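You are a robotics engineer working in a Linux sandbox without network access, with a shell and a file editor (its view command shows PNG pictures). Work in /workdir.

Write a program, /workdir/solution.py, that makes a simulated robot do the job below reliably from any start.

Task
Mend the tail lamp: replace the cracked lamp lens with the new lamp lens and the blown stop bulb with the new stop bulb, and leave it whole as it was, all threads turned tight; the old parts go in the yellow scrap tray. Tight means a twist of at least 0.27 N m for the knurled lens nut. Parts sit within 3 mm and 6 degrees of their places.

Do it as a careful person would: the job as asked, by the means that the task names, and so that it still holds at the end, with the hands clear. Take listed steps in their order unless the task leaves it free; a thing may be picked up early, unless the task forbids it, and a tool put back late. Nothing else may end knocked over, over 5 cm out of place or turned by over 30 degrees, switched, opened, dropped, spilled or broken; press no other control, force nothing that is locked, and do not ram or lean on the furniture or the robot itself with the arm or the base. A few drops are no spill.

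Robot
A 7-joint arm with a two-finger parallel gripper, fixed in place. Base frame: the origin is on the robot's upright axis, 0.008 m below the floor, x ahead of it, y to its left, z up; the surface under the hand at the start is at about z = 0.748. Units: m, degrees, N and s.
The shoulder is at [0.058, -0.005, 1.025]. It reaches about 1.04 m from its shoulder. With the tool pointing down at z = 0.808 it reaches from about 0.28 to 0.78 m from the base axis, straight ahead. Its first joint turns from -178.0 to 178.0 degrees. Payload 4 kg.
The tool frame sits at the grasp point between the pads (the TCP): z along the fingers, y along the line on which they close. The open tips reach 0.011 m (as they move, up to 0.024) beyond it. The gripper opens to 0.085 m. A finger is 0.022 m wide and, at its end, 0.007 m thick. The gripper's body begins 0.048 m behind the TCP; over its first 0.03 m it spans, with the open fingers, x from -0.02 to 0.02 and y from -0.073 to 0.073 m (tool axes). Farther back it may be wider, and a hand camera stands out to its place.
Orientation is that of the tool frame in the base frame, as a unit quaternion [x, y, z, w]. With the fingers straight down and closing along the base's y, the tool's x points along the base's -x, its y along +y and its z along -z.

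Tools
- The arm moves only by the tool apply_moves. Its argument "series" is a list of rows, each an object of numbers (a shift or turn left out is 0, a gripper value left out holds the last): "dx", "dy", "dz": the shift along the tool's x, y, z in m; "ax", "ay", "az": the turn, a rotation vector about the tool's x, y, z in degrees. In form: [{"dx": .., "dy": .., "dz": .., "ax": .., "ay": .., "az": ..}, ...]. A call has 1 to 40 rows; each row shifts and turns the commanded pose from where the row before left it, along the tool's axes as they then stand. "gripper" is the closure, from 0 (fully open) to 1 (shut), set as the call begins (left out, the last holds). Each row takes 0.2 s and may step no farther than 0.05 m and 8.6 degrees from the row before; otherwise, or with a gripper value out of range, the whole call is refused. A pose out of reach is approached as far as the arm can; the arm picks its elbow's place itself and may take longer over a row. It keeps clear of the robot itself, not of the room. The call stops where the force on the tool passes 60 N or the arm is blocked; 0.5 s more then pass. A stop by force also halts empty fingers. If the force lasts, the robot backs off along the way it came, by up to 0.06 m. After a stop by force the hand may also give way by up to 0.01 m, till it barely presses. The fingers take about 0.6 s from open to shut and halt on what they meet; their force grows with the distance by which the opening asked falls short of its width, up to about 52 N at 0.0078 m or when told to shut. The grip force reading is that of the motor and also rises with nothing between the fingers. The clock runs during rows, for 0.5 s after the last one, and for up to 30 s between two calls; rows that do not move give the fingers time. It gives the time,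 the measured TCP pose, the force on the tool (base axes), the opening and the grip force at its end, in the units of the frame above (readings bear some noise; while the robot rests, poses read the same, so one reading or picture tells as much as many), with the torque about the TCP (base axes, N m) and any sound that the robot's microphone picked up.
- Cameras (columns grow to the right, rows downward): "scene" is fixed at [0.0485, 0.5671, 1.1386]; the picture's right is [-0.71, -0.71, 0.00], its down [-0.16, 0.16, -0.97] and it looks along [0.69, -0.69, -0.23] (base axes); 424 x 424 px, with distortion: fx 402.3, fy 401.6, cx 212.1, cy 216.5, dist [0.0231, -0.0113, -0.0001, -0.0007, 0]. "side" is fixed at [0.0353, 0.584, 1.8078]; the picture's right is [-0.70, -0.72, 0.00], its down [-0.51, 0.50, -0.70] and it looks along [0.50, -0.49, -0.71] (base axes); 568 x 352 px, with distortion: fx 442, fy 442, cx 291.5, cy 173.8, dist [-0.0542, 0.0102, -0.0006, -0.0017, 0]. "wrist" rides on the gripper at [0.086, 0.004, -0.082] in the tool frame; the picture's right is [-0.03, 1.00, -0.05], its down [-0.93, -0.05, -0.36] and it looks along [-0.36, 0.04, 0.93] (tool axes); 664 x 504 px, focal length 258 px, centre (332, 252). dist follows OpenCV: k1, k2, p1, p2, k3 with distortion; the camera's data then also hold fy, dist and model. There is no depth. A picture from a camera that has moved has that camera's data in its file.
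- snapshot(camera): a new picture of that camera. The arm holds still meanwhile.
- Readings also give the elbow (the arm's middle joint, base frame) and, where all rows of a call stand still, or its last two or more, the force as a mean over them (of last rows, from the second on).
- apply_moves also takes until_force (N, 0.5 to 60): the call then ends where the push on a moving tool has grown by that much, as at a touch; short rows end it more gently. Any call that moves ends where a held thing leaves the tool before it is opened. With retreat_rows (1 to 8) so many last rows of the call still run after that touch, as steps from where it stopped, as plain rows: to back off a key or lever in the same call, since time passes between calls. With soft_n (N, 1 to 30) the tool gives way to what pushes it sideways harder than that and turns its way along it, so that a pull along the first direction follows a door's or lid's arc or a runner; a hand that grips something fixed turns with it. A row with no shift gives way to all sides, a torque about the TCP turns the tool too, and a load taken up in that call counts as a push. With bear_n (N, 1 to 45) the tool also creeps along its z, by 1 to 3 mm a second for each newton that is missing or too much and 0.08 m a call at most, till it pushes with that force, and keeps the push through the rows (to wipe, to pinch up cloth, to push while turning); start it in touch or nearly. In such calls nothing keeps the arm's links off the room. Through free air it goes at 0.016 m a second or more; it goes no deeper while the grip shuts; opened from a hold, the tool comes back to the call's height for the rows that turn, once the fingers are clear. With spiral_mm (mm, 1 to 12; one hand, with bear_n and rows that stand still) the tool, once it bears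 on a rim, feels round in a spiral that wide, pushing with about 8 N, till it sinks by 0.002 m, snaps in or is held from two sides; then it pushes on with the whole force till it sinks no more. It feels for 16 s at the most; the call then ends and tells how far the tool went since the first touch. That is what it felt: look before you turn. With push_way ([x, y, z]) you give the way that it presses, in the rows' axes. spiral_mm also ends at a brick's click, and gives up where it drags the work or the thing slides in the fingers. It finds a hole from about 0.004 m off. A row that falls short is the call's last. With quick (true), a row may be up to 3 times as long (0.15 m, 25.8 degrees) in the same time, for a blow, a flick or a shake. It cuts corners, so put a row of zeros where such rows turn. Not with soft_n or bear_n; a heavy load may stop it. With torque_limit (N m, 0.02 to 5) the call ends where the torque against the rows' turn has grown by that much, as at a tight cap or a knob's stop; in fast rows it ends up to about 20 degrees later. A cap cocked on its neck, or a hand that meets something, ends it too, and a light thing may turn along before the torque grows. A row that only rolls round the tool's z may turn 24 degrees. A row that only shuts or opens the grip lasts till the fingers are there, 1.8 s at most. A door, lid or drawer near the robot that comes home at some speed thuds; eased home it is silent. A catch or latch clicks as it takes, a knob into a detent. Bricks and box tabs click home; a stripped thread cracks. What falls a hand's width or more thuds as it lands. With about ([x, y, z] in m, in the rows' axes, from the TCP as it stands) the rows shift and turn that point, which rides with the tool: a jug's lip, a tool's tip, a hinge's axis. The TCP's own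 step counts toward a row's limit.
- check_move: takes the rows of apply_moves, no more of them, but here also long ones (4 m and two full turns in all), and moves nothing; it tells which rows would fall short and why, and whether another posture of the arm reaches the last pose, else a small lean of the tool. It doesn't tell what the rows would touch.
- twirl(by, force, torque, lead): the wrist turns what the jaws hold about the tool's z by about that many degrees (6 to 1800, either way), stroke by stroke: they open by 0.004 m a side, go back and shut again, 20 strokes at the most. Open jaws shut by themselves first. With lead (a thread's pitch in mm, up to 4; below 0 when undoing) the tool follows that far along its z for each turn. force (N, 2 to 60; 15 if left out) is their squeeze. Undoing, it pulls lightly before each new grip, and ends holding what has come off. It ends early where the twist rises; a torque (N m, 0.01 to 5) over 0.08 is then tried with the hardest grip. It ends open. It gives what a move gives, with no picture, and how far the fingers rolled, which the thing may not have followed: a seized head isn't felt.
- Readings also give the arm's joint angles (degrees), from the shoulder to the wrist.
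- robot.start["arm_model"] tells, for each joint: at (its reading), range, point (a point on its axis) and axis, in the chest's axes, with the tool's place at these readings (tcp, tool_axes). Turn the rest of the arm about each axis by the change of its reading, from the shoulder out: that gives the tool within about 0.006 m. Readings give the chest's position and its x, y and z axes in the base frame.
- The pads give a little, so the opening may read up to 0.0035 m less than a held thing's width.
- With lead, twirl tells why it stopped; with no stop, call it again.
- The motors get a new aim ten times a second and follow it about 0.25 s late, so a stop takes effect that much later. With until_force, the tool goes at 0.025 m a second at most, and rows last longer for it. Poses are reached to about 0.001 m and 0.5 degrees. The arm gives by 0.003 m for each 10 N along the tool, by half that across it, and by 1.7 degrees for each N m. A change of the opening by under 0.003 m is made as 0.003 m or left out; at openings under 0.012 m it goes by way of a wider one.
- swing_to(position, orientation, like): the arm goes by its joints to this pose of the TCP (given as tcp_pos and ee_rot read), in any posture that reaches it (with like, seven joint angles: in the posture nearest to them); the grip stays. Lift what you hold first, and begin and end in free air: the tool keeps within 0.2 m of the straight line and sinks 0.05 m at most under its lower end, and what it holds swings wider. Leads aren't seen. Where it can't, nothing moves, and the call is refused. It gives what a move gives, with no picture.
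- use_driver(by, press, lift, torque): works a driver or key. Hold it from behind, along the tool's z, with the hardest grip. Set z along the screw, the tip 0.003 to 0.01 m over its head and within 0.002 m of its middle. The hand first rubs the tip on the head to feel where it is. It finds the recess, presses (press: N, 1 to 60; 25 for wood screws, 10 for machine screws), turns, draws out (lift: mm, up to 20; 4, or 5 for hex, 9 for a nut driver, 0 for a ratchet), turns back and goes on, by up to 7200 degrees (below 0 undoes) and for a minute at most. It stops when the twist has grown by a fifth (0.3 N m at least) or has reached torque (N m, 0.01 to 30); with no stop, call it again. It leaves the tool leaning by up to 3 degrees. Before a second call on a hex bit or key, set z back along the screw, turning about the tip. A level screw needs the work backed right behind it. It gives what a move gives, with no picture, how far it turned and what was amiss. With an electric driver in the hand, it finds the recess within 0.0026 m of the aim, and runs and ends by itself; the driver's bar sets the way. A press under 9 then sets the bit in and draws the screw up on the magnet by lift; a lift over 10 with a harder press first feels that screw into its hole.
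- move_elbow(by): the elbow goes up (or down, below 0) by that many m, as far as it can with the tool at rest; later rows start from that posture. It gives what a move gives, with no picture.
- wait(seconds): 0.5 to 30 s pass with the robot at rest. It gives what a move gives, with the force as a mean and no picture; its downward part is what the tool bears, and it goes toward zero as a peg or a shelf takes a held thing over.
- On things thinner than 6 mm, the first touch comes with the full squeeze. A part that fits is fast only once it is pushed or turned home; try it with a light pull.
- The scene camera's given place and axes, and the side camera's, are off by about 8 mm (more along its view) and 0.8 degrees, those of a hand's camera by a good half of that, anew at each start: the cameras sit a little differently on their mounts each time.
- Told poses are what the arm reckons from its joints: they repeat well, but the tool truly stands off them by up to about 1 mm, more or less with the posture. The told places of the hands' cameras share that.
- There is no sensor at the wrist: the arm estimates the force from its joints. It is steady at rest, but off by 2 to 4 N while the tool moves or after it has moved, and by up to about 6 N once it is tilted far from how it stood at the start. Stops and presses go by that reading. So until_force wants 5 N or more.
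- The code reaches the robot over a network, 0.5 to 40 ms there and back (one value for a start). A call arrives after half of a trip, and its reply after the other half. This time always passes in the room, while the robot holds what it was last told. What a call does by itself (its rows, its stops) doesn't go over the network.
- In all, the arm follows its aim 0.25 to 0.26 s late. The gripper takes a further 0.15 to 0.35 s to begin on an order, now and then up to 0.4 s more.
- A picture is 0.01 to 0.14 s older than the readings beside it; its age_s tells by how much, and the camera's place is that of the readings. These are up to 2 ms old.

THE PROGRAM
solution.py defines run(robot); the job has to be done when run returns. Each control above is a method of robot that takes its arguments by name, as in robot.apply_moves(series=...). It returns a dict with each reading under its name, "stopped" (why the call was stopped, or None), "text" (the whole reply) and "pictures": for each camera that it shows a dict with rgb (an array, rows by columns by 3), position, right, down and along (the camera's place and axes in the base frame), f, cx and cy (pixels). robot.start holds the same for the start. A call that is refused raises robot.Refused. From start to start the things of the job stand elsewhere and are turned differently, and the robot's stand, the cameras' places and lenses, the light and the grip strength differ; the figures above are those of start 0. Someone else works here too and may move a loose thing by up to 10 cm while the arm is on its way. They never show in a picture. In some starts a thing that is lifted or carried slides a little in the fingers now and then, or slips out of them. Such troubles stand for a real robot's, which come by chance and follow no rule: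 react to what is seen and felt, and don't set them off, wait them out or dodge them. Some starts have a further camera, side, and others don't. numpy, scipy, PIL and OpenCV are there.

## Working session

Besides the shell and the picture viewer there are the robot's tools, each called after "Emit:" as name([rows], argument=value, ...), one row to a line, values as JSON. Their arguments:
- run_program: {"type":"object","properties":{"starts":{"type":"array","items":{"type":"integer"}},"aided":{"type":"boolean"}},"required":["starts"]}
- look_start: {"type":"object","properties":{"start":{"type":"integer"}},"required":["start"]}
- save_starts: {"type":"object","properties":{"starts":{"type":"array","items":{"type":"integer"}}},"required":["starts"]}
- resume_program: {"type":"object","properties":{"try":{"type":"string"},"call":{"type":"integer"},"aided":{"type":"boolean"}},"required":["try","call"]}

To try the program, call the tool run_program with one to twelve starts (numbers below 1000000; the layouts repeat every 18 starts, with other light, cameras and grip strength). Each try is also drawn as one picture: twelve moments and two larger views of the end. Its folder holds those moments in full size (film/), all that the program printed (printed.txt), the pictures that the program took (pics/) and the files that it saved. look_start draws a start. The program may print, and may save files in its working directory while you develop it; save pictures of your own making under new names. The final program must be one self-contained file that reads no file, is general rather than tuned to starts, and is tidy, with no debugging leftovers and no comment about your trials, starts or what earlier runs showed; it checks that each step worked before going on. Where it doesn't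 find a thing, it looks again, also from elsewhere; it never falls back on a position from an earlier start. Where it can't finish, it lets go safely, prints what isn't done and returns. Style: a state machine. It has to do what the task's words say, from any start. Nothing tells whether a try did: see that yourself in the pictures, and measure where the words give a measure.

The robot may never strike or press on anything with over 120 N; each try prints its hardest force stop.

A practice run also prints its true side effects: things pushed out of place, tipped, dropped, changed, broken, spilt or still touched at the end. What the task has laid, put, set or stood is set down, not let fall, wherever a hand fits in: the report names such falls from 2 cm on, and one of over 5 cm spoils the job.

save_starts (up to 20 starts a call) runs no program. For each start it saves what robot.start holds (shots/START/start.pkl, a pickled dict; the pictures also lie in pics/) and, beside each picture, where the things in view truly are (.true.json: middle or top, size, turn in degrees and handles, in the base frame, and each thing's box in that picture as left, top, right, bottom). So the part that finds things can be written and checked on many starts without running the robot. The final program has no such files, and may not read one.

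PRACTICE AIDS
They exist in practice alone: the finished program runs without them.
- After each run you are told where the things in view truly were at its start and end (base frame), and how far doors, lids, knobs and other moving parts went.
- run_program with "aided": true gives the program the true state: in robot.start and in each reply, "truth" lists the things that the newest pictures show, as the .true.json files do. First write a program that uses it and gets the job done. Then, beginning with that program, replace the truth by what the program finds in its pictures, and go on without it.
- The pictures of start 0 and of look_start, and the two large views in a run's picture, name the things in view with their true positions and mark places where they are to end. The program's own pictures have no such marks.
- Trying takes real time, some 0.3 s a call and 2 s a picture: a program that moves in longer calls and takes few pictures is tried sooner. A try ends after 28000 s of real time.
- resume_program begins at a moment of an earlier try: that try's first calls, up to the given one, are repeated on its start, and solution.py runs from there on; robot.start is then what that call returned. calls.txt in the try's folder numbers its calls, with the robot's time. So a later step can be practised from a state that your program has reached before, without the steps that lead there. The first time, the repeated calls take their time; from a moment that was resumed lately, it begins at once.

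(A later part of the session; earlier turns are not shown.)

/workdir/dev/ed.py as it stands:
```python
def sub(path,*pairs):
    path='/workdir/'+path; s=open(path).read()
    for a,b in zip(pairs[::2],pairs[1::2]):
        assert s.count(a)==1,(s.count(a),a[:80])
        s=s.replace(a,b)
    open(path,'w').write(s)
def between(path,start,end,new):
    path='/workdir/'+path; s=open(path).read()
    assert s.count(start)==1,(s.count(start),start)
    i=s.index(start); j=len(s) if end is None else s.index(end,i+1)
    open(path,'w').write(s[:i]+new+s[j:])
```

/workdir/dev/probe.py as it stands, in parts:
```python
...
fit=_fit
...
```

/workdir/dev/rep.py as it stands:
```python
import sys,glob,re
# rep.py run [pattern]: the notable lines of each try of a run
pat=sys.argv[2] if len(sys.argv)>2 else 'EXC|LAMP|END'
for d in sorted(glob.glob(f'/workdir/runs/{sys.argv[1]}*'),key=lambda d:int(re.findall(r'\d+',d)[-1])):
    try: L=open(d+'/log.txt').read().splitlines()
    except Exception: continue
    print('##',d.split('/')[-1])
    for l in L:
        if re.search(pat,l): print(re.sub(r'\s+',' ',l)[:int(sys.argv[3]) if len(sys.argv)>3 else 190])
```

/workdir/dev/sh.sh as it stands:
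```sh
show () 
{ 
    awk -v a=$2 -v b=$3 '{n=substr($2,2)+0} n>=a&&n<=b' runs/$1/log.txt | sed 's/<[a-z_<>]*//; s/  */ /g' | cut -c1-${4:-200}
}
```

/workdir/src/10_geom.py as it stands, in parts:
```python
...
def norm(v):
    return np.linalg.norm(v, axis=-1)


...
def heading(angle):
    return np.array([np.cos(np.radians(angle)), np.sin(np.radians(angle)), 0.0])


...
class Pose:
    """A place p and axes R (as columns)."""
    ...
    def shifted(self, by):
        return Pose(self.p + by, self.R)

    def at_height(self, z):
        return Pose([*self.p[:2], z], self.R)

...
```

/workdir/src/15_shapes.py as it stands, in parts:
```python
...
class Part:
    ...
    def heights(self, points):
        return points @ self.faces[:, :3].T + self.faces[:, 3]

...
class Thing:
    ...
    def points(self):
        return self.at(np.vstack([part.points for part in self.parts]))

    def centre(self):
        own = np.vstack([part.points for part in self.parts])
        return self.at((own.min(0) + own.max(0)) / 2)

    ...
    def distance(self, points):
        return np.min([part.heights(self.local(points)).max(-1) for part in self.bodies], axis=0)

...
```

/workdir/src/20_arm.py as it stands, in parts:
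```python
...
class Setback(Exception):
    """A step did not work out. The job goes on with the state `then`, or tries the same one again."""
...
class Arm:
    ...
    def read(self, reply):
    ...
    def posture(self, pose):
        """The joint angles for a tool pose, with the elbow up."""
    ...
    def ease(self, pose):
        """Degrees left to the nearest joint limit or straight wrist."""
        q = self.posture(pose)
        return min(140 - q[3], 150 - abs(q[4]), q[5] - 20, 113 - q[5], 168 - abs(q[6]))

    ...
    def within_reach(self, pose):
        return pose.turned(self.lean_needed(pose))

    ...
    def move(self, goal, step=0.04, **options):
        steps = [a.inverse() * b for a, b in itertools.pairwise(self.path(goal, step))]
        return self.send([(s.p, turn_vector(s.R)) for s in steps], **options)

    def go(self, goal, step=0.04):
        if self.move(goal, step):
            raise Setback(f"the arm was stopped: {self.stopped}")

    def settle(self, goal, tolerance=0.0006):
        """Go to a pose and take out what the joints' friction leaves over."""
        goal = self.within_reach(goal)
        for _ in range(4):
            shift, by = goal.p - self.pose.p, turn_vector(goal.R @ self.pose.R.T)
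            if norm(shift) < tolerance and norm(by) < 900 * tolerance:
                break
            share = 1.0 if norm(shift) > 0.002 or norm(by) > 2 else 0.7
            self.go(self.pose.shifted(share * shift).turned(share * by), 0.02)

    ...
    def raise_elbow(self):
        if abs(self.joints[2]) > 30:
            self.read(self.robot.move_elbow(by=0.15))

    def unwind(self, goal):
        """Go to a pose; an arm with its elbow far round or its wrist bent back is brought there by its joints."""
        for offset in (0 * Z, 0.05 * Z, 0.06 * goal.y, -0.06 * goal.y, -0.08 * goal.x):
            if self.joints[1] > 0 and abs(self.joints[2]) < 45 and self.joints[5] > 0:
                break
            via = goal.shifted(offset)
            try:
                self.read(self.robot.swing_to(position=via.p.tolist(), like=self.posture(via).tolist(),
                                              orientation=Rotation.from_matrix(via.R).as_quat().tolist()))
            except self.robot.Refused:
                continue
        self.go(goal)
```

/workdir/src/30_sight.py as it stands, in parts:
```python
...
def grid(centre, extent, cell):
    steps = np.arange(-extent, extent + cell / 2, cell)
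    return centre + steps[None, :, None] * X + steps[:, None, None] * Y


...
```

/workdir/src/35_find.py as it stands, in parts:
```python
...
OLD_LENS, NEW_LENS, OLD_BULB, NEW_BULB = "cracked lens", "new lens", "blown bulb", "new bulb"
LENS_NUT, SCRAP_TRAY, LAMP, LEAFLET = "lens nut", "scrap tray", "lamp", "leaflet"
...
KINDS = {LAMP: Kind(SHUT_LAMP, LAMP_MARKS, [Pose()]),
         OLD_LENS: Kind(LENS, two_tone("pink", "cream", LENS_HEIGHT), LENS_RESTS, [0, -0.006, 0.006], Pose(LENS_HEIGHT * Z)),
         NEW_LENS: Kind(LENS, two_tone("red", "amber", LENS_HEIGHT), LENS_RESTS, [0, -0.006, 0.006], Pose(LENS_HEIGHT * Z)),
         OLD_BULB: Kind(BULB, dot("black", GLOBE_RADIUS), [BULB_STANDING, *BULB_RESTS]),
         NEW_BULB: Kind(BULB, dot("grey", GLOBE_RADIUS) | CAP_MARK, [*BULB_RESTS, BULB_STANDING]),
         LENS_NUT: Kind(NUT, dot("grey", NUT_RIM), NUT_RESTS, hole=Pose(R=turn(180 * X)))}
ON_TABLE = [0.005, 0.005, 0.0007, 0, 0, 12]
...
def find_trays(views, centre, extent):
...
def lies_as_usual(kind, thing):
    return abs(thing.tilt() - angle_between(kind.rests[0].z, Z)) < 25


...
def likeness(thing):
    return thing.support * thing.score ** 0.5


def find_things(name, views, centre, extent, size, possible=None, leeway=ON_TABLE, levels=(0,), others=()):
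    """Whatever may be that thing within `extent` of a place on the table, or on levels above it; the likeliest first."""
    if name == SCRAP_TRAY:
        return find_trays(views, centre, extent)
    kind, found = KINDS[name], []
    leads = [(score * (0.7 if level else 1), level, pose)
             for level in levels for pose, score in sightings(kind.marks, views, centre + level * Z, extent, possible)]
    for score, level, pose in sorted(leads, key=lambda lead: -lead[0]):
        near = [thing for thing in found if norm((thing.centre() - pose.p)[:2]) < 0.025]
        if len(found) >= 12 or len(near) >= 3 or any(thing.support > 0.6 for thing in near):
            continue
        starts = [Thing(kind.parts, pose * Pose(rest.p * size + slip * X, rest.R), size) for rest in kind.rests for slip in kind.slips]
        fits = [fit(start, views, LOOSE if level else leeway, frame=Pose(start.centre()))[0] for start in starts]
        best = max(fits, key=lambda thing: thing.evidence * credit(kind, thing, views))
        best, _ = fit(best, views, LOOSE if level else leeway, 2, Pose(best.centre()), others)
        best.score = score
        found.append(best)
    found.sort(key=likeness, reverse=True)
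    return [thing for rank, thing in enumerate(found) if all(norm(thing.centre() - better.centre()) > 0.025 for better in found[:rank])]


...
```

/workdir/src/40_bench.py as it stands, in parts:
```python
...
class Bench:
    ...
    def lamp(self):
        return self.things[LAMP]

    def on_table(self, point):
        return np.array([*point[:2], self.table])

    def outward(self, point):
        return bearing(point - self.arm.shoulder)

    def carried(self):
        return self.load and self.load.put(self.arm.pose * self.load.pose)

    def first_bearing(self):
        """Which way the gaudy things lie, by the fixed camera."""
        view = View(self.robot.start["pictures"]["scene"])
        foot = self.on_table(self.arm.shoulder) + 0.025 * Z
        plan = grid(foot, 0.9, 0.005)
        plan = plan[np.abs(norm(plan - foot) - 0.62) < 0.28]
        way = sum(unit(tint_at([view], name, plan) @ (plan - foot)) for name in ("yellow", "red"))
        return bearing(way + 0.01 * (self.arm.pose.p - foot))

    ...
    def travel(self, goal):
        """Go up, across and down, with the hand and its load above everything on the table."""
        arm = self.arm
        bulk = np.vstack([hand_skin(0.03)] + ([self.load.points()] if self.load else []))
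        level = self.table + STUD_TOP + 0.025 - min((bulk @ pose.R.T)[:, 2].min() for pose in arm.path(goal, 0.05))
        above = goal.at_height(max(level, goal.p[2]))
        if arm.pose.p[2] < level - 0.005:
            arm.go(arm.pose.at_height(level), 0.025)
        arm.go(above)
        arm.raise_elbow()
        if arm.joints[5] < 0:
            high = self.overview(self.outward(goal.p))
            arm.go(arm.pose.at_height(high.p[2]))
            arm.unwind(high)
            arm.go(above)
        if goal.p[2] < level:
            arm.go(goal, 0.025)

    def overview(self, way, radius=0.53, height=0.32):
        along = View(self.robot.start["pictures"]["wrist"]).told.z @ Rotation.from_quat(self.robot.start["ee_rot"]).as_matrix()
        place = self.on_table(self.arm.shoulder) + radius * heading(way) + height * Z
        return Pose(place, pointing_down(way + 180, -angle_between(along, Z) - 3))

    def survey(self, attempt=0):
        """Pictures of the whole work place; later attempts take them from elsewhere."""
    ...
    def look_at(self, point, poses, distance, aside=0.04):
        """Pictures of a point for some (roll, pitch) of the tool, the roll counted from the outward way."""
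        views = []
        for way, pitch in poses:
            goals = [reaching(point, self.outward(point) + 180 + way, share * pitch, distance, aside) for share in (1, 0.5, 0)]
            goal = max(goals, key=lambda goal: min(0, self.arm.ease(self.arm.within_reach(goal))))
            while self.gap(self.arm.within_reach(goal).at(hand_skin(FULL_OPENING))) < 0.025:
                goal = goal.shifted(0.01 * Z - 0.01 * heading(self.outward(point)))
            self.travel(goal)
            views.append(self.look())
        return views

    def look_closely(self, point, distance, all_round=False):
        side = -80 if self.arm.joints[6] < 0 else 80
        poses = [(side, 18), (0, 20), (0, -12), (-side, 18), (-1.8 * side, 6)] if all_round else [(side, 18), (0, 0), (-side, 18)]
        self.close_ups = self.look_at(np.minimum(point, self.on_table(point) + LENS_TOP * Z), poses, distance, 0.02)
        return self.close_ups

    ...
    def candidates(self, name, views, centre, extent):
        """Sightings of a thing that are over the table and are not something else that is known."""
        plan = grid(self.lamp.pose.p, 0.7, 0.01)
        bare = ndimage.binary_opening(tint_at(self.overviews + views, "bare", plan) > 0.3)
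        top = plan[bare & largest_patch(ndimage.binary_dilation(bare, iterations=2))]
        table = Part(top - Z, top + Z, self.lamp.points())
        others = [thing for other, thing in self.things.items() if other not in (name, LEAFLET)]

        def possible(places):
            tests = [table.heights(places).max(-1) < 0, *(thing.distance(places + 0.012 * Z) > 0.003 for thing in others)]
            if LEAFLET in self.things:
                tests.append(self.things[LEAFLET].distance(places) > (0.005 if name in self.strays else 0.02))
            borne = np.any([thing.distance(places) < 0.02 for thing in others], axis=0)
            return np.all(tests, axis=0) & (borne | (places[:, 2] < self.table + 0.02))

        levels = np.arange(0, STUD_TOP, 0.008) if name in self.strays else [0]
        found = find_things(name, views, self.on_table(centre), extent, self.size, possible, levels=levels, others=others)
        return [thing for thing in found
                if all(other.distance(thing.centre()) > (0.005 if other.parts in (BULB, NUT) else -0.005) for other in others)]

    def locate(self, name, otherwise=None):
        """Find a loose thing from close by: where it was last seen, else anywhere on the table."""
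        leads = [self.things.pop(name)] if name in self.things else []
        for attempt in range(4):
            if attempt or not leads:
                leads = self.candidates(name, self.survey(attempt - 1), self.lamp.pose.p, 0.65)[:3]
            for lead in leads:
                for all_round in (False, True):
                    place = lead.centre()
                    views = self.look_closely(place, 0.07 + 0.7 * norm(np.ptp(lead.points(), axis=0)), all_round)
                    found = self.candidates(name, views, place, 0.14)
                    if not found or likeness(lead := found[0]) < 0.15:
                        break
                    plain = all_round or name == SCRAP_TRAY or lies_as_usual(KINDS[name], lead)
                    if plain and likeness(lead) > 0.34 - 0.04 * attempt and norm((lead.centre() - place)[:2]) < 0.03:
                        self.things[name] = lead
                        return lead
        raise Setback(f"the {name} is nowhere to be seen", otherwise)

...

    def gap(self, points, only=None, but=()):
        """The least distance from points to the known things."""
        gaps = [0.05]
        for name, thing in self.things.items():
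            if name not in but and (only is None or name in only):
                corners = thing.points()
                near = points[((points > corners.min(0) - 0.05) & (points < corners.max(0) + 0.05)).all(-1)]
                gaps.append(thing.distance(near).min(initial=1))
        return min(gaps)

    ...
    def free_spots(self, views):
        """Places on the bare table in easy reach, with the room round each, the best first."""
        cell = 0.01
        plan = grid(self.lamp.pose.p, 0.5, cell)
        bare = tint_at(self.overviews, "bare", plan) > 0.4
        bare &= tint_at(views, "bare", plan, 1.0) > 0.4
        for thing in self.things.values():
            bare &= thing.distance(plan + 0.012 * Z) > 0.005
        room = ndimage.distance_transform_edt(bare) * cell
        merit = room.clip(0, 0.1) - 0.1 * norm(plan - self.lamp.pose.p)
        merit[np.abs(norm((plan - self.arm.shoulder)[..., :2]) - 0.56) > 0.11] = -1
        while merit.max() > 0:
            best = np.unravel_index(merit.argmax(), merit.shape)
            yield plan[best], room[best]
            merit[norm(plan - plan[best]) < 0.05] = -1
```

```bash
cd /workdir; . dev/sh.sh; python dev/rep.py 026 'FLIPPED|unwind<travel.* 0 ' 150 | cut -c1-150| head -40; for d in runs/026*; do grep -c SHORT $d/log.txt; done;  show 026_start61 30 44 170
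```

```text
## 026_start58
 58.0 #26 FLIPPED [ -10.4 24.3 5.5 145.3 -175. 39.8 -127.3]
 86.5 #44 unwind<travel<hover<unscrew_nut 0 [ 586.3 -57.3 1066.5] F [2.4, -0.7, -1.4] Tz 0.28 w 0.04 0.0 q [-2, 47, 0] 
 679.6 #315 unwind<travel<look_at<look_closely<locate<fe 0 [ 564.3 -164.4 1066.4] F [0.5, -0.1, -1.7] Tz 0.07 w 0.0176 0.0 q [0, 47, 0] 
 819.8 #367 unwind<travel<look_at<look_closely<locate<fe 0 [ 565.4 -158.8 1066.1] F [1.5, 1.5, -3.7] Tz 0.01 w 0.0176 0.0 q [-2, 47, 0] 
 849.4 #375 unwind<travel<look_at<look_closely<locate<fe 0 [ 562.1 -169.2 1066.5] F [1.8, -0.1, -2.5] Tz 0.15 w 0.0176 0.1 q [2, 48, 1] 
 873.6 #383 unwind<travel<look_at<look_closely<locate<fe 0 [ 559. -177.9 1066.8] F [2.0, 0.1, -2.3] Tz 0.04 w 0.0176 0.1 q [2, 47, 0] 
## 026_start60
 65.5 #29 unwind<travel<_flip 0 [ 522.4 258. 1054.5] F [-0.1, -0.6, 0.3] Tz 0.09 w 0.0852 0.1 q [-1, 33, 0] 
 78.4 #33 FLIPPED [ 34.6 31.9 8. 145.1 -175.4 53.4 -142.3]
 99.8 #38 unwind<travel<hover<unscrew_nut 0 [ 557.2 182.6 1055.6] F [-0.3, 0.8, -0.8] Tz 0.06 w 0.0404 0.0 q [3, 33, 1] 
## 026_start61
 62.2 #30 FLIPPED [ -27.9 34.9 7.7 144.9 -175.4 56.4 -168.1]
 146.2 #107 unwind<travel<stand_clear<<module> 0 [ 514.5 -273.6 1056.3] F [1.7, 2.4, 1.3] Tz -0.14 w 0.048 0.1 q [2, 45, 1] 
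## 026_start62
 62.1 #27 FLIPPED [ 55. 39.2 7.1 123.1 -175.2 40.3 -175.5]
 82.2 #32 unwind<travel<hover<unscrew_nut 0 [ 495.8 301.6 1057.1] F [0.9, 0.9, 1.5] Tz 0.14 w 0.0396 0.1 q [2, 43, 1] 
## 026_start63
 68.4 #31 unwind<travel<_flip 0 [ 589.8 -23.2 1054.4] F [1.7, -0.9, -0.6] Tz 0.05 w 0.0853 0.1 q [-2, 42, 0] 
 77.9 #35 FLIPPED [ -56. 67.8 -104.4 145. -64.4 -84.1 -175.3]
 97.4 #40 unwind<travel<hover<unscrew_nut 0 [ 589.9 -2.3 1054.3] F [1.7, 1.2, -0.9] Tz 0.04 w 0.0397 0.1 q [1, 42, 0] 
## 026_start64
 66.8 #28 FLIPPED [ -8.2 35.5 4.9 137.7 -175.3 51.9 -175.3]
 88.6 #33 unwind<travel<hover<unscrew_nut 0 [ 554.9 -190.1 1062.6] F [-0.6, 2.1, 1.7] Tz 0.05 w 0.0394 0.1 q [2, 38, 1] 
20
4
52
2
141
3
 62.2 #30 travel 3 [ 479.9 -273.3 885. ] F [0.2, 1.3, 0.7] Tz -0.11 w 0.0852 0.2 q [8, 56, -168] 
 62.2 #30 SHORT travel 45.6 17.8 [ -28. 35. 8. 145. -175. 56. -168.]
 62.2 #30 FLIPPED [ -27.9 34.9 7.7 144.9 -175.4 56.4 -168.1]
 62.2 #30 STATE unscrew_nut cpu 17
 63.6 #31 rest 1 {'gripper': 0.529} [ 479.7 -273.3 885.5] F [-0.4, 0.1, 0.2] Tz 0.06 w 0.04 0.0 q [8, 56, -168] 
 64.5 #32 travel 19 [ 487.2 -273.1 885.6] F [-1.3, 0.9, -0.4] Tz -0.15 w 0.0396 0.0 q [7, 48, -175] 
 64.5 #32 SHORT travel 156.9 136.6 [ -28. 32. 7. 142. -175. 48. -175.]
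 65.2 #33 travel 18 [ 488.2 -272.4 885.8] F [-0.3, -0.2, 0.3] Tz 0.02 w 0.0396 0.2 q [7, 46, -175] 
 65.2 #33 SHORT travel 155.9 136.5 [ -27. 32. 7. 142. -175. 46. -175.]
 65.9 #34 settle 18 [ 489. -273.1 885.6] F [-1.3, 1.9, -0.4] Tz -0.11 w 0.0396 0.1 q [7, 46, -175] 
 65.9 #34 SHORT settle 155.1 136.5 [ -27. 32. 7. 141. -175. 46. -175.]
 66.6 #35 settle 18 [ 488.9 -273. 885.6] F [-1.3, 1.7, -0.2] Tz -0.1 w 0.0396 0.0 q [7, 46, -175] 
 66.6 #35 SHORT settle 155.2 136.5 [ -27. 32. 7. 141. -175. 46. -175.]
 67.3 #36 settle 18 [ 490. -272.3 885.9] F [0.2, 1.0, 0.9] Tz -0.1 w 0.0396 0.0 q [7, 45, -175] 
 67.3 #36 SHORT settle 154.0 136.6 [ -27. 31. 7. 141. -176. 45. -175.]
 68.0 #37 settle 18 [ 490.4 -272.8 885.9] F [0.0, 2.8, 0.7] Tz -0.23 w 0.0396 0.1 q [7, 45, -175] 
 68.0 #37 SHORT settle 153.7 136.6 [ -27. 31. 7. 141. -176. 45. -175.]
 68.8 #38 close_on 32 {'until_force': 8} [ 492.6 -272. 885.8] F [0.7, 1.2, 1.2] Tz -0.05 w 0.0396 0.0 q [7, 42, -175] 
 69.5 #39 settle 18 [ 492.6 -271.9 885.8] F [0.7, 1.3, 1.1] Tz -0.06 w 0.0396 0.1 q [7, 42, -175] 
 69.5 #39 SHORT settle 155.8 136.9 [ -27. 31. 7. 140. -176. 42. -175.]
 70.2 #40 settle 18 [ 494.4 -271.9 885.9] F [-0.9, 0.5, 0.1] Tz 0.12 w 0.0396 0.0 q [7, 42, -175] 
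 70.2 #40 SHORT settle 154.1 136.9 [ -26. 31. 7. 140. -176. 42. -175.]
 70.9 #41 settle 18 [ 494.5 -271.9 885.9] F [-1.1, 1.7, -1.6] Tz -0.06 w 0.0396 0.1 q [8, 40, -174] 
 70.9 #41 SHORT settle 154.0 136.9 [ -26. 30. 8. 139. -176. 40. -174.]
 71.6 #42 settle 18 [ 495. -271.3 884.9] F [-0.8, -0.1, 0.8] Tz 0.17 w 0.0396 0.0 q [8, 41, -175] 
 71.6 #42 SHORT settle 153.2 137.0 [ -25. 30. 8. 139. -176. 41. -175.]
 72.9 #43 rest 1 {'gripper': 1.0} [ 494.9 -271.3 884.9] F [-0.9, 0.1, 0.7] Tz 0.16 w 0.0 74.2 q [8, 41, -175] 
 74.0 #44 rest 1 {'gripper': 0.574} [ 494.9 -271.3 884.9] F [-0.8, 0.0, 0.7] Tz 0.16 w 0.036 0.3 q [8, 41, -175] 
 74.0 #44 EXC unscrew_nut Setback('the fingers closed to 0.0000 m on a thing 0.0242 m wide') 
 74.0 #44 STATE unscrew_nut cpu 17
```

```bash
cd /workdir && . dev/sh.sh; python dev/rep.py 026_start58 'SHORT|EXC|FORCED|CAND|GRASP' 210 | awk '{n=substr($2,2)+0} n>60' | sed 's/<look_closely<locate<fetch_nut//' | head -50
```

```text
 224.6 #117 FORCED DROP lens nut travel<put_aside 145
 227.3 #117 EXC park_nut Dropped('it slipped out of the fingers') 
 236.1 #124 CAND lens nut ['err [ 8.2 7.8 11. ] tilt 66.7/90 sup 0.31 sc 0.36', 'err [172.3 142.3 22.6] tilt 88.0/90 sup 0.40 sc 0.15', 'err [146.4 168.3 34.3] tilt 46.0/90 sup 0.36 sc 0.15']
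 265.9 #144 CAND lens nut ['err [-78.5 -22.9 -3.4] tilt 50.0/90 sup 0.57 sc 0.93', 'err [ 0.2 -0.1 -0.7] tilt 88.3/90 sup 0.56 sc 0.47', 'err [ 97.2 115.1 28.4] tilt 51.3/90 sup 0.34 sc 0.22']
 293.5 #151 CAND lens nut ['err [-76.7 -24.3 -2. ] tilt 50.0/90 sup 0.58 sc 0.92', 'err [-2.1 -2.1 -6.3] tilt 0.0/90 sup 0.46 sc 0.77', 'err [449.4 386.8 -2.7] tilt 90.0/90 sup 0.37 sc 0.47']
 322.9 #162 CAND lens nut ['err [ 1.6 -0.3 -0.6] tilt 90.0/90 sup 0.61 sc 0.77', 'err [-74.6 -21.3 -5. ] tilt 0.0/90 sup 0.47 sc 0.94', 'err [-214.9 -34.6 -2.3] tilt 90.0/90 sup 0.14 sc 0.40']
 354.1 #183 CAND lens nut ['err [-76.6 -21.9 -2.5] tilt 0.0/90 sup 0.50 sc 0.92', 'err [-0. -0.2 -0.7] tilt 90.0/90 sup 0.60 sc 0.59', 'err [114.1 68.9 22.5] tilt 60.1/90 sup 0.29 sc 0.26']
 385.6 #195 CAND lens nut ['err [-77.5 -22. -2.4] tilt 50.0/90 sup 0.52 sc 0.92', 'err [ 0.4 0.2 -0.4] tilt 90.0/90 sup 0.56 sc 0.61', 'err [110.3 80.5 18. ] tilt 43.9/90 sup 0.31 sc 0.23']
 417.7 #215 CAND lens nut ['err [ 1.5 -0.1 -1.3] tilt 90.0/90 sup 0.59 sc 0.73', 'err [-74.9 -21.5 -4.3] tilt 0.0/90 sup 0.45 sc 0.93', 'err [-219.2 -30.9 3.1] tilt 90.1/90 sup 0.23 sc 0.26']
 444.2 #222 CAND lens nut ['err [389.8 350.4 -2.6] tilt 90.0/90 sup 0.24 sc 0.24', 'err [512.4 271.1 -2.6] tilt 90.0/90 sup 0.22 sc 0.29', 'err [519. 337.3 12.7] tilt 110.3/90 sup 0.19 sc 0.22']
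 461.8 #230 CAND lens nut ['err [-77.5 -23.5 -4.8] tilt 0.0/90 sup 0.59 sc 0.92', 'err [-2.3 -0.8 -4.7] tilt 0.0/90 sup 0.57 sc 0.73', 'err [395.4 357.7 -2.5] tilt 90.0/90 sup 0.38 sc 0.57']
 495.4 #242 CAND lens nut ['err [ 1.9 -0.3 -2.1] tilt 90.0/90 sup 0.59 sc 0.76', 'err [-74.7 -21.4 -5.9] tilt 0.0/90 sup 0.46 sc 0.93', 'err [-218.7 -29. -1.8] tilt 90.0/90 sup 0.22 sc 0.35']
 527.5 #262 CAND lens nut ['err [-76.3 -21.6 -2.2] tilt 0.0/90 sup 0.51 sc 0.91', 'err [ 0.2 0.3 -0.5] tilt 90.0/90 sup 0.60 sc 0.57', 'err [115.3 71.6 21.3] tilt 62.1/90 sup 0.28 sc 0.27']
 559.2 #274 CAND lens nut ['err [-77.8 -22.6 -2.8] tilt 50.0/90 sup 0.52 sc 0.92', 'err [ 0.7 1.4 -4.2] tilt 0.0/90 sup 0.47 sc 0.64', 'err [97.7 88.8 44.5] tilt 82.7/90 sup 0.31 sc 0.23']
 592.5 #295 CAND lens nut ['err [ 1.2 0.2 -1.3] tilt 90.0/90 sup 0.58 sc 0.74', 'err [-75.2 -21.6 -3.8] tilt 0.0/90 sup 0.42 sc 0.93', 'err [-220.9 -26.6 -2.3] tilt 90.0/90 sup 0.20 sc 0.41']
 621.3 #303 CAND lens nut ['err [501. 458.2 -1.9] tilt 50.0/90 sup 0.22 sc 0.31', 'err [519.3 350.8 4.3] tilt 47.6/90 sup 0.25 sc 0.21', 'err [497.8 406.8 -2.2] tilt 50.0/90 sup 0.23 sc 0.24']
 641.5 #311 CAND lens nut ['err [ 608.5 -211.7 -2.7] tilt 90.0/90 sup 0.49 sc 0.58', 'err [ 0.6 0.1 -4.3] tilt 0.0/90 sup 0.43 sc 0.66', 'err [-211.9 -80.8 9.7] tilt 9.5/90 sup 0.42 sc 0.40']
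 673.9 #313 SHORT travel<look_at 11.8 1.1 [-18. 90. 24. 3. 12. -2. 60.]
 674.9 #314 SHORT travel<look_at 33.1 2.0 [-17. 88. 28. 2. 9. -0. 59.]
 691.9 #318 SHORT travel<look_at 8.7 1.6 [-17. 90. 36. 4. 9. -2. 50.]
 697.3 #321 EXC fetch_nut Setback('the arm was stopped: stopped in row 2: the arm was blocked; the commanded pose is now the measured one') 
 708.3 #329 CAND lens nut ['err [ 1.3 -0.3 -4.8] tilt 0.0/90 sup 0.44 sc 0.67', 'err [ 598.6 -204.9 -2.7] tilt 90.0/90 sup 0.45 sc 0.55', 'err [ 599.1 -151. -2.3] tilt 90.0/90 sup 0.39 sc 0.53']
 742.9 #340 CAND lens nut ['err [-78.8 -20.2 -3.3] tilt 50.0/90 sup 0.53 sc 0.91', 'err [ 0.5 0.8 -1.4] tilt 50.0/90 sup 0.51 sc 0.67', 'err [99.2 89.9 44.5] tilt 87.3/90 sup 0.33 sc 0.25']
 775.2 #361 CAND lens nut ['err [ 1.7 -0.3 -0.3] tilt 90.0/90 sup 0.59 sc 0.70', 'err [-74.9 -21.9 -3.8] tilt 0.0/90 sup 0.45 sc 0.95', 'err [-216.4 -29.8 4. ] tilt 89.9/90 sup 0.24 sc 0.26']
 815.7 #366 SHORT travel<look_at 9.6 0.6 [-21. 82. -28. 17. 1. -10. -55.]
 845.2 #374 SHORT travel<look_at 14.6 0.6 [-16. 82. 27. 15. -0. -9. -26.]
 862.0 #378 SHORT travel<look_at 18.7 1.1 [-19. 88. -8. 13. 2. -8. 5.]
 865.9 #380 SHORT travel<look_at 20.4 1.2 [-19. 89. 36. 3. 2. -1. 44.]
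 888.5 #387 CAND lens nut ['err [ 650.8 -311.2 -2.3] tilt 50.0/90 sup 0.22 sc 0.30', 'err [ 628.1 -197.2 -2.3] tilt 50.0/90 sup 0.19 sc 0.32', 'err [ 595.6 -110.2 12.3] tilt 44.7/90 sup 0.22 sc 0.24']
 908.0 #393 CAND lens nut ['err [581.9 -10.5 3.6] tilt 79.9/90 sup 0.33 sc 0.23', 'err [ 653.1 -269.3 -2.2] tilt 50.0/90 sup 0.21 sc 0.31', 'err [ 639.6 -231.7 4.8] tilt 68.2/90 sup 0.22 sc 0.23']
 931.6 #403 CAND lens nut ['err [ 594.7 -133.7 -2.2] tilt 50.0/90 sup 0.21 sc 0.26', 'err [586.3 -73.1 -2. ] tilt 50.0/90 sup 0.20 sc 0.24', 'err [ 598.3 -100. -1.2] tilt 22.1/90 sup 0.23 sc 0.17']
 956.9 #412 CAND lens nut ['err [-76.6 -22.2 -4.9] tilt 0.0/90 sup 0.54 sc 0.91', 'err [-2.2 -1.7 -5.9] tilt 0.0/90 sup 0.52 sc 0.72', 'err [452.4 387.9 -2.6] tilt 90.0/90 sup 0.42 sc 0.45']
 986.8 #425 CAND lens nut ['err [ 1.4 -0.1 -1.4] tilt 90.0/90 sup 0.60 sc 0.75', 'err [-75. -21.3 -5. ] tilt 0.0/90 sup 0.48 sc 0.94', 'err [-217.2 -28.3 -2.6] tilt 90.0/90 sup 0.22 sc 0.34']
1016.4 #445 CAND lens nut ['err [-78. -22.7 -2.9] tilt 50.0/90 sup 0.56 sc 0.92', 'err [ 0. 0. -0.4] tilt 90.0/90 sup 0.60 sc 0.59', 'err [118.3 53.6 19.8] tilt 56.8/90 sup 0.31 sc 0.28']
1048.8 #458 CAND lens nut ['err [-78.8 -20.8 -2.8] tilt 50.0/90 sup 0.52 sc 0.91', 'err [ 0. -0.4 -0.6] tilt 90.0/90 sup 0.56 sc 0.64', 'err [121. 45.3 23.7] tilt 65.7/90 sup 0.33 sc 0.16']
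1079.5 #478 CAND lens nut ['err [ 1.8 0. -0.9] tilt 90.0/90 sup 0.56 sc 0.68', 'err [-74.7 -22. -5. ] tilt 0.0/90 sup 0.45 sc 0.95', 'err [-222.5 -28.2 -2.6] tilt 118.2/90 sup 0.21 sc 0.27']
1106.8 #485 CAND lens nut ['err [512.8 262.2 7. ] tilt 55.4/90 sup 0.34 sc 0.24', 'err [382.4 350.8 -1.6] tilt 90.0/90 sup 0.27 sc 0.27', 'err [498.9 477.9 -1.1] tilt 98.8/90 sup 0.26 sc 0.21']
1129.4 #495 CAND lens nut ['err [530.8 324.5 -3.4] tilt 118.3/90 sup 0.27 sc 0.23', 'err [516.1 404.1 -1.7] tilt 90.0/90 sup 0.21 sc 0.28', 'err [523.9 205.6 -5.2] tilt 0.0/90 sup 0.20 sc 0.29']
1151.5 #503 CAND lens nut ['err [-78.4 -23.1 -4.9] tilt 0.0/90 sup 0.60 sc 0.93', 'err [-2.5 -1.7 -4.5] tilt 0.0/90 sup 0.55 sc 0.74', 'err [-244.9 70.1 -2. ] tilt 50.0/90 sup 0.31 sc 0.61']
1181.4 #514 CAND lens nut ['err [-75.4 -23.1 -2.6] tilt 50.0/90 sup 0.54 sc 0.94', 'err [ 2.1 -0.2 -1.2] tilt 90.0/90 sup 0.54 sc 0.74', 'err [-216.6 -24.2 3.9] tilt 0.7/90 sup 0.18 sc 0.27']
1211.7 #535 CAND lens nut ['err [ 1.6 -0.3 -0.7] tilt 90.0/90 sup 0.57 sc 0.72', 'err [-75. -21.9 -4.1] tilt 0.0/90 sup 0.46 sc 0.95', 'err [-221.8 -30.1 -1.5] tilt 50.0/90 sup 0.14 sc 0.36']
1239.6 #547 CAND lens nut ['err [-78. -19.9 -2.9] tilt 50.0/90 sup 0.53 sc 0.91', 'err [ 0.5 -0. -0.9] tilt 90.0/90 sup 0.57 sc 0.61', 'err [120.2 46.8 16.5] tilt 87.9/90 sup 0.30 sc 0.27']
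1269.4 #567 CAND lens nut ['err [ 1.6 -0.1 -1. ] tilt 90.0/90 sup 0.58 sc 0.71', 'err [-75. -21.3 -4.3] tilt 0.0/90 sup 0.42 sc 0.94', 'err [-221.3 -31.2 -1.6] tilt 50.0/90 sup 0.19 sc 0.40']
1297.9 #579 CAND lens nut ['err [-271.1 203.2 -3.3] tilt 90.0/90 sup 0.28 sc 0.58', 'err [-259.7 144.3 -2.5] tilt 90.0/90 sup 0.25 sc 0.53', 'err [-212.9 -68. 6.3] tilt 104.0/90 sup 0.28 sc 0.30']
1328.3 #600 CAND lens nut ['err [-266.5 169.8 -2.6] tilt 90.0/90 sup 0.21 sc 0.39', 'err [-281.5 239.6 -3.7] tilt 90.0/90 sup 0.18 sc 0.35', 'err [-288.8 283.7 -2.3] tilt 90.0/90 sup 0.18 sc 0.32']
1353.6 #609 CAND lens nut ['err [ 0.9 -0.1 -5.1] tilt 0.0/90 sup 0.41 sc 0.65', 'err [-202.7 -135. -2.1] tilt 50.0/90 sup 0.40 sc 0.58', 'err [-74. -16.6 -5.6] tilt 0.0/90 sup 0.47 sc 0.42']
1385.2 #620 CAND lens nut ['err [-78. -22.4 -2.8] tilt 50.0/90 sup 0.53 sc 0.91', 'err [ 0.1 0.4 -0.8] tilt 90.0/90 sup 0.55 sc 0.63', 'err [98.8 97.8 29.8] tilt 33.0/90 sup 0.33 sc 0.22']
1416.8 #641 CAND lens nut ['err [ 1.4 0.4 -1.5] tilt 90.0/90 sup 0.54 sc 0.75', 'err [-75.3 -21.1 -4.5] tilt 0.0/90 sup 0.42 sc 0.94', 'err [-215.6 -32.2 -2.1] tilt 90.0/90 sup 0.18 sc 0.37']
1447.0 #654 CAND lens nut ['err [-255.2 -29. -3.8] tilt 0.0/90 sup 0.24 sc 0.38', 'err [-210.9 -90.6 -2.6] tilt 90.0/90 sup 0.20 sc 0.35', 'err [-220.4 -66.6 -1.9] tilt 50.0/90 sup 0.18 sc 0.37']
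1469.3 #666 CAND lens nut ['err [-75.7 -22.5 -1.7] tilt 50.0/90 sup 0.53 sc 0.93', 'err [ 1.6 -0.3 -1.8] tilt 90.0/90 sup 0.58 sc 0.74', 'err [-181.9 -100.1 13.3] tilt 59.0/90 sup 0.27 sc 0.22']
```

```bash
cd /workdir && . dev/sh.sh; python dev/rep.py 026_start62 'SHORT|EXC|FORCED|CAND|GRASP|FIT conf' 190 | awk '{n=substr($2,2)+0} n>150' | head -20; python dev/rep.py 026_start63 'SHORT|EXC|FORCED|CAND|GRASP|STATE|FIT conf' 170 | awk '{n=substr($2,2)+0} n>150' | head -44
```

```text
 337.1 #160 CAND lens nut ['err [0.5 1. 0.1] tilt 90.0/90 sup 0.59 sc 0.65', 'err [-81. 56.3 0. ] tilt 90.0/90 sup 0.19 sc 0.40', 'err [-118. 89.3 -0.6] tilt 90.0/90 sup 0.17 sc 0.32']
 337.1 #160 GRASP lens nut cost 46.6 demerit 14.0 lean 0.0 bench 0.6 0.038 [ 60. 38. 0. 126. 25. 34. 20.]
 363.6 #165 FIT confirm<pick<fetch_nut<<module> moved [-0.3 0.4 0.2] [-0. -0. -2.2] sup 0.63
 412.8 #195 FIT confirm<scrap_part<<module><_run_code moved [-1.8 -0.6 0. ] [0. 0. 0.1] sup 0.62
 430.7 #206 CAND cracked lens ['err [0.7 0.9 0.5] tilt 0.0/0 sup 0.84 sc 0.93', 'err [-24.7 7.4 0.5] tilt 0.0/0 sup 0.46 sc 0.49', 'err [ 19.9 -31.6 0.5] tilt 0.0/0 sup 0.29 sc 0.43']
 430.7 #206 FIT confirm<check_scrap<<module><_run_code moved [ 3.3 1.2 -3.9] [0. 0. 0.1] sup 0.45
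 459.4 #212 CAND scrap tray []
 466.7 #218 CAND scrap tray []
 474.6 #227 CAND scrap tray []
 483.9 #235 CAND scrap tray []
 483.9 #235 EXC check_scrap Setback('the scrap tray is nowhere to be seen') 
 496.0 #241 CAND cracked lens ['err [0.7 0.8 0.4] tilt 0.0/0 sup 0.84 sc 0.93', 'err [28.3 -6.3 0.3] tilt 90.2/0 sup 0.50 sc 0.29', 'err [17.8 40.6 -2.8] tilt 180.0/0 sup 0.15 sc 0.48']
 496.0 #241 EXC check_scrap KeyError('scrap tray') Traceback (most recent call last):
 523.7 #247 CAND cracked lens ['err [0.6 0.7 0.4] tilt 0.0/0 sup 0.82 sc 0.93', 'err [27.9 -6.4 0.2] tilt 89.5/0 sup 0.50 sc 0.27', 'err [17.7 40.9 -3.5] tilt 180.0/0 sup 0.15 sc 0.47']
 523.7 #247 EXC check_scrap KeyError('scrap tray') Traceback (most recent call last):
 546.9 #253 CAND cracked lens ['err [0.7 0.8 0.5] tilt 0.0/0 sup 0.82 sc 0.93', 'err [28.1 -6.3 0.3] tilt 89.6/0 sup 0.50 sc 0.28', 'err [ 19.6 -31.6 0.2] tilt 0.0/0 sup 0.23 sc 0.42']
 546.9 #253 EXC check_scrap KeyError('scrap tray') Traceback (most recent call last):
 571.6 #259 CAND cracked lens ['err [0.8 0.9 1.1] tilt 0.0/0 sup 0.82 sc 0.92', 'err [27.9 -6.2 1. ] tilt 89.7/0 sup 0.51 sc 0.28', 'err [24.3 32.1 -2.5] tilt 180.0/0 sup 0.14 sc 0.47']
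 571.6 #259 EXC check_scrap KeyError('scrap tray') Traceback (most recent call last):
 359.7 #160 CAND lens nut ['err [-0.5 -0.4 -0.5] tilt 50.0/50 sup 0.54 sc 0.30', 'err [ 92. -21.5 23.8] tilt 61.3/50 sup 0.42 sc 0.24', 'err [102.9 -49.5 21.8] tilt 102.2
 392.2 #181 CAND lens nut ['err [-0.5 -0.5 -0.4] tilt 50.0/50 sup 0.46 sc 0.30', 'err [ 93.3 -33.6 15.9] tilt 83.6/50 sup 0.33 sc 0.22', 'err [94.8 -4. 23. ] tilt 96.3/50
 429.0 #194 CAND lens nut ['err [-350.1 238.2 -0.7] tilt 90.0/50 sup 0.18 sc 0.42', 'err [-317.4 348.7 -0.2] tilt 50.0/50 sup 0.17 sc 0.33', 'err [-324. 314.2 -0.8] tilt 
 448.9 #204 CAND lens nut ['err [-256.8 -46.2 -3.3] tilt 0.0/50 sup 0.43 sc 0.67', 'err [-322.5 -64.2 -0.9] tilt 90.0/50 sup 0.40 sc 0.58', 'err [-269.6 52. -3.3] tilt 0.
 479.0 #216 CAND lens nut ['err [-241.5 -159.7 7.9] tilt 53.6/50 sup 0.38 sc 0.47', 'err [-271. 58. -0.5] tilt 90.0/50 sup 0.26 sc 0.47', 'err [-339.3 64.2 -0.4] tilt 50.
 511.7 #239 CAND lens nut ['err [-346.2 -152.6 -2.4] tilt 0.0/50 sup 0.16 sc 0.40', 'err [-334.4 -157.2 22. ] tilt 40.6/50 sup 0.17 sc 0.33', 'err [-227.3 -277.7 -1.3] ti
 539.0 #247 SHORT travel<look_at<look_closely<locate<fetch_nut 35.3 0.4 [-93. -7. -79. 145. -11. 37. 19.]
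 543.8 #252 CAND lens nut ['err [-315.8 68.6 -0.8] tilt 90.0/50 sup 0.22 sc 0.42', 'err [-284.5 -189.8 13.1] tilt 59.0/50 sup 0.21 sc 0.36', 'err [-354.2 51.7 8.5] tilt 3
 572.0 #267 CAND lens nut ['err [-258.5 -61.1 0.9] tilt 50.0/50 sup 0.18 sc 0.62', 'err [-264.6 -8.5 -0.6] tilt 50.0/50 sup 0.17 sc 0.45', 'err [-338.9 91.7 -0.4] tilt 50
 599.1 #280 CAND lens nut ['err [-1. -0.8 -0.2] tilt 50.0/50 sup 0.56 sc 0.43', 'err [505.9 39.5 -0.3] tilt 50.0/50 sup 0.39 sc 0.43', 'err [ 502. -148. -0.4] tilt 50.0/5
 635.8 #294 CAND lens nut ['err [-0.3 -0.5 -0.6] tilt 50.0/50 sup 0.53 sc 0.30', 'err [ 92.1 -10.6 21.3] tilt 57.9/50 sup 0.36 sc 0.24', 'err [ 99.5 -79.4 21.8] tilt 88.4
 673.5 #319 CAND lens nut ['err [-0.5 -0.4 -0.6] tilt 50.0/50 sup 0.46 sc 0.36', 'err [132.7 -38.9 85.5] tilt 22.4/50 sup 0.28 sc 0.22', 'err [ 92.3 -32.6 18.6] tilt 82.4
 673.5 #319 GRASP lens nut cost 10.5 demerit 10.0 lean 0.0 bench 0.5 0.038 [ 6. 47. 0. 93. -0. 40. 6.]
 700.9 #325 FIT confirm<pick<fetch_nut<<module> moved [ 0.1 -0.1 0.6] [0. 0. 1.1] sup 0.77
 707.1 #329 STATE park_nut cpu 243
 712.0 #331 SHORT travel<put_aside<park_nut<<module> 99.3 11.7 [-175. -70. -90. 71. -71. 96. 115.]
 713.6 #333 SHORT travel<put_aside<park_nut<<module> 102.6 11.3 [-175. -70. -90. 71. -72. 96. 116.]
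 714.9 #335 SHORT travel<put_aside<park_nut<<module> 99.1 51.2 [-175. -70. -90. 71. -72. 96. 116.]
 716.4 #337 SHORT travel<put_aside<park_nut<<module> 102.5 51.2 [-175. -70. -90. 71. -72. 96. 116.]
 717.1 #338 SHORT set_down<put_aside<park_nut<<module> 134.6 51.1 [-175. -70. -90. 71. -72. 96. 116.]
 726.3 #341 STATE lift_old_lens cpu 244
 744.8 #352 STATE scrap_part cpu 244
 749.4 #354 SHORT travel<scrap_part<<module><_run_code 139.8 88.9 [-175. -74. -85. 38. -84. 106. 48.]
 751.0 #356 SHORT travel<scrap_part<<module><_run_code 138.2 87.3 [-175. -73. -87. 39. -81. 104. 47.]
 751.0 #357 FIT confirm<scrap_part<<module><_run_code moved [-0.7 -0.2 -0.4] [0. 0. 0.] sup 0.73
 753.4 #358 SHORT set_down<scrap_part<<module><_run_code 157.6 85.9 [-175. -74. -87. 39. -81. 104. 46.]
 762.8 #361 STATE check_scrap cpu 246
 772.3 #369 SHORT travel<look_at<look_closely<locate<check_scr 44.0 77.7 [-175. -69. -89. 40. -78. 107. 22.]
 773.1 #371 CAND cracked lens ['err [-0.2 0.1 -0.7] tilt 0.0/0 sup 0.88 sc 0.93', 'err [28. 4.9 -0.9] tilt 90.0/0 sup 0.48 sc 0.36', 'err [17.3 59.6 3. ] tilt 90.0/0 sup 
 773.1 #371 FIT confirm<check_scrap<<module><_run_code moved [-1.1 4.3 -0.2] [ 0. 0. -0.] sup 0.42
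 773.1 #371 GRASP cracked lens cost 6.6 demerit 2.5 lean 0.0 bench 0.0 0.068 [-12. 64. 0. 48. -0. 68. 22.]
 802.6 #376 FIT confirm<pick<check_scrap<<module> moved [ 0. -0.1 0.1] [ 0. 0. -0.1] sup 0.84
 808.6 #380 STATE scrap_part cpu 273
 811.5 #381 SHORT travel<scrap_part<<module><_run_code 17.0 0.6 [-175. -74. -88. 40. -81. 103. 47.]
 812.2 #382 SHORT travel<scrap_part<<module><_run_code 131.4 85.1 [-175. -74. -88. 40. -81. 103. 46.]
 813.7 #384 SHORT travel<scrap_part<<module><_run_code 129.6 84.1 [-176. -74. -89. 40. -81. 103. 45.]
 813.7 #385 FIT confirm<scrap_part<<module><_run_code moved [ 1. -3.5 -0.2] [0. 0. 0.] sup 0.75
 815.9 #386 SHORT set_down<scrap_part<<module><_run_code 143.1 82.6 [-175. -74. -88. 40. -81. 102. 44.]
 824.3 #389 STATE check_scrap cpu 275
 834.5 #397 SHORT travel<look_at<look_closely<locate<check_scr 42.6 77.5 [-175. -69. -90. 41. -77. 106. 22.]
 835.4 #399 CAND cracked lens ['err [-0.1 -0.2 -0.7] tilt 0.0/0 sup 0.88 sc 0.94', 'err [20.2 39.7 -0.6] tilt 90.0/0 sup 0.37 sc 0.63', 'err [15.4 71.1 31.3] tilt 89.7/0 
 835.4 #399 FIT confirm<check_scrap<<module><_run_code moved [-1. 3.9 0.3] [0. 0. 0.] sup 0.44
 835.4 #399 GRASP cracked lens cost 8.7 demerit 2.5 lean 0.0 bench 0.0 0.068 [-12. 64. 0. 48. -0. 68. 19.]
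 864.3 #404 FIT confirm<pick<check_scrap<<module> moved [ 0.1 0.2 -0. ] [ 0. 0. -0.] sup 0.85
```

```bash
cd /workdir && python - <<'E'
exec(open('dev/ed.py').read())
between('src/20_arm.py','    def go(self','    def settle(','''    def go(self, goal, step=0.04):
        if self.move(goal, step):
            raise Setback(f"the arm was stopped: {self.stopped}")
        if norm(goal.p - self.pose.p) > 0.025:
            raise Setback("the arm has fallen short of its aim")

''')
between('src/20_arm.py','    def unwind(',None,'''    def is_wound_up(self, elbow=75):
        """Whether the arm has left the posture that it is planned for, or has its elbow so far round."""
        q = self.joints
        return q[1] < 0 or abs(q[2]) > elbow or abs(q[4]) > 160 or q[5] < 0 or abs(q[6]) > 173

    def unwind(self, goal):
        """Go to a pose; an arm that is wound up is brought there by its joints."""
        for offset in (0 * Z, 0.05 * Z, 0.06 * goal.y, -0.06 * goal.y, -0.08 * goal.x):
            if not self.is_wound_up(45):
                break
            via = goal.shifted(offset)
            try:
                self.read(self.robot.swing_to(position=via.p.tolist(), like=self.posture(via).tolist(),
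                                              orientation=Rotation.from_matrix(via.R).as_quat().tolist()))
            except self.robot.Refused:
                continue
        self.go(goal)


''')
sub('src/40_bench.py','''            arm.go(arm.pose.at_height(level), 0.025)
        arm.go(above)
        arm.raise_elbow()
        if arm.joints[5] < 0:
            high = self.overview(self.outward(goal.p))
            arm.go(arm.pose.at_height(high.p[2]))
            arm.unwind(high)
            arm.go(above)
''','''            arm.go(arm.pose.at_height(level), 0.025)
        arm.go(above)
        arm.raise_elbow()
        if self.unwind():
            arm.go(above)
''','''        arm = self.arm
        bulk = np.vstack''','''        arm = self.arm
        self.unwind()
        bulk = np.vstack''','''    def overview(self''','''    def unwind(self):
        """Bring a wound-up arm back to its usual posture, high over the table; tells whether there was need."""
        arm, need = self.arm, self.arm.is_wound_up()
        if need:
            high = self.overview(self.outward(arm.pose.p))
            arm.move(Pose(high.p, arm.pose.R) if arm.pose.p[2] > self.table + 0.14 else arm.pose.at_height(high.p[2]))
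            arm.unwind(high)
        return need

    def overview(self''','''            goal = max(goals, key=lambda goal: min(0, self.arm.ease(self.arm.within_reach(goal))))
''','''            goal = max(map(self.in_easy_reach, goals), key=lambda goal: min(0, self.arm.ease(goal)))
''','''    def carried(self):''','''    def radius(self, points):
        return norm((points - self.arm.shoulder)[..., :2])

    def in_easy_reach(self, pose):
        radius = self.radius(pose.p)
        return self.arm.within_reach(pose.shifted((np.clip(radius, 0.38, 0.8) - radius) * heading(self.outward(pose.p))))

    def carried(self):''','''            tests = [table.heights(places).max(-1) < 0, *(thing.distance(places + 0.012 * Z) > 0.003 for thing in others)]
''','''            tests = [np.abs(self.radius(places) - 0.62) < 0.33, table.heights(places).max(-1) < 0,
                     *(thing.distance(places + 0.012 * Z) > 0.003 for thing in others)]
''','''        plan = grid(self.lamp.pose.p, 0.7, 0.01)
        bare = ndimage''','''        if name == SCRAP_TRAY:
            return find_trays(views, self.on_table(centre), extent)
        plan = grid(self.lamp.pose.p, 0.7, 0.01)
        bare = ndimage''','merit[np.abs(norm((plan - self.arm.shoulder)[..., :2]) - 0.56) > 0.11] = -1','merit[np.abs(self.radius(plan) - 0.56) > 0.11] = -1',
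'plan = plan[np.abs(norm(plan - foot) - 0.62) < 0.28]','plan = plan[np.abs(self.radius(plan) - 0.62) < 0.28]')
sub('src/35_find.py','''    if name == SCRAP_TRAY:
        return find_trays(views, centre, extent)
''','')
between('src/40_bench.py','    def locate(','    def gap(','''    def examine(self, name, lead):
        """Look closely at what may be a thing; from all round if it lies in an unusual way."""
        for all_round, extent in ((False, 0.14), (True, 0.03)):
            place = lead.centre()
            views = self.look_closely(place, 0.07 + 0.7 * norm(np.ptp(lead.points(), axis=0)), all_round)
            found = self.candidates(name, views, place, extent)
            if not found or likeness(lead := found[0]) < 0.15:
                return None
            if all_round or (name == SCRAP_TRAY or lies_as_usual(KINDS[name], lead)) and norm((lead.centre() - place)[:2]) < 0.03:
                return lead

    def locate(self, name, otherwise=None):
        """Find a loose thing from close by: where it was last seen, else anywhere on the table."""
        leads, doubtful = [self.things[name]] if name in self.things else [], []
        for attempt in range(4):
            if attempt or not leads:
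                leads = self.candidates(name, self.survey(attempt - 1), self.lamp.pose.p, 0.65)[:3]
            for lead in leads + sorted(doubtful, key=likeness)[-1:]:
                if found := self.examine(name, lead):
                    if likeness(found) > 0.34 - 0.04 * attempt:
                        self.things[name] = found
                        return found
                    doubtful.append(found)
        raise Setback(f"the {name} is nowhere to be seen", otherwise)

    def confirm(self, name, views):
        """Whether a thing is still where it was seen; if so, its place is brought up to date."""
        thing = self.things[name]
        others = [self.carried(), self.things.get(OLD_LENS) if name == SCRAP_TRAY else None]
        seen, _ = fit(thing, views, ON_TABLE, 4, Pose(thing.centre()), others)
        if seen.support < 0.3 or norm((seen.centre() - thing.centre())[:2]) > 0.006:
            return False
        self.things[name] = seen
        return True

''')
E
grep -n "arm.rise(0.035, 0.002)" -A3 src/60_job.py; python dev/rep.py 020 'FIT confirm<(check_scrap|scrap)' 120 | grep -v '##' | sed 's/.*FIT confirm<//; s/<.*moved//' | awk '{printf "%s; ",$0} END{print ""}' | cut -c1-2600
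```

```text
180:        arm.rise(0.035, 0.002)
181-        if arm.pose.p[2] < grasp.tool.p[2] + 0.025:
182-            raise Setback("the blown bulb does not come out")
183-        return self.scrap_part
```

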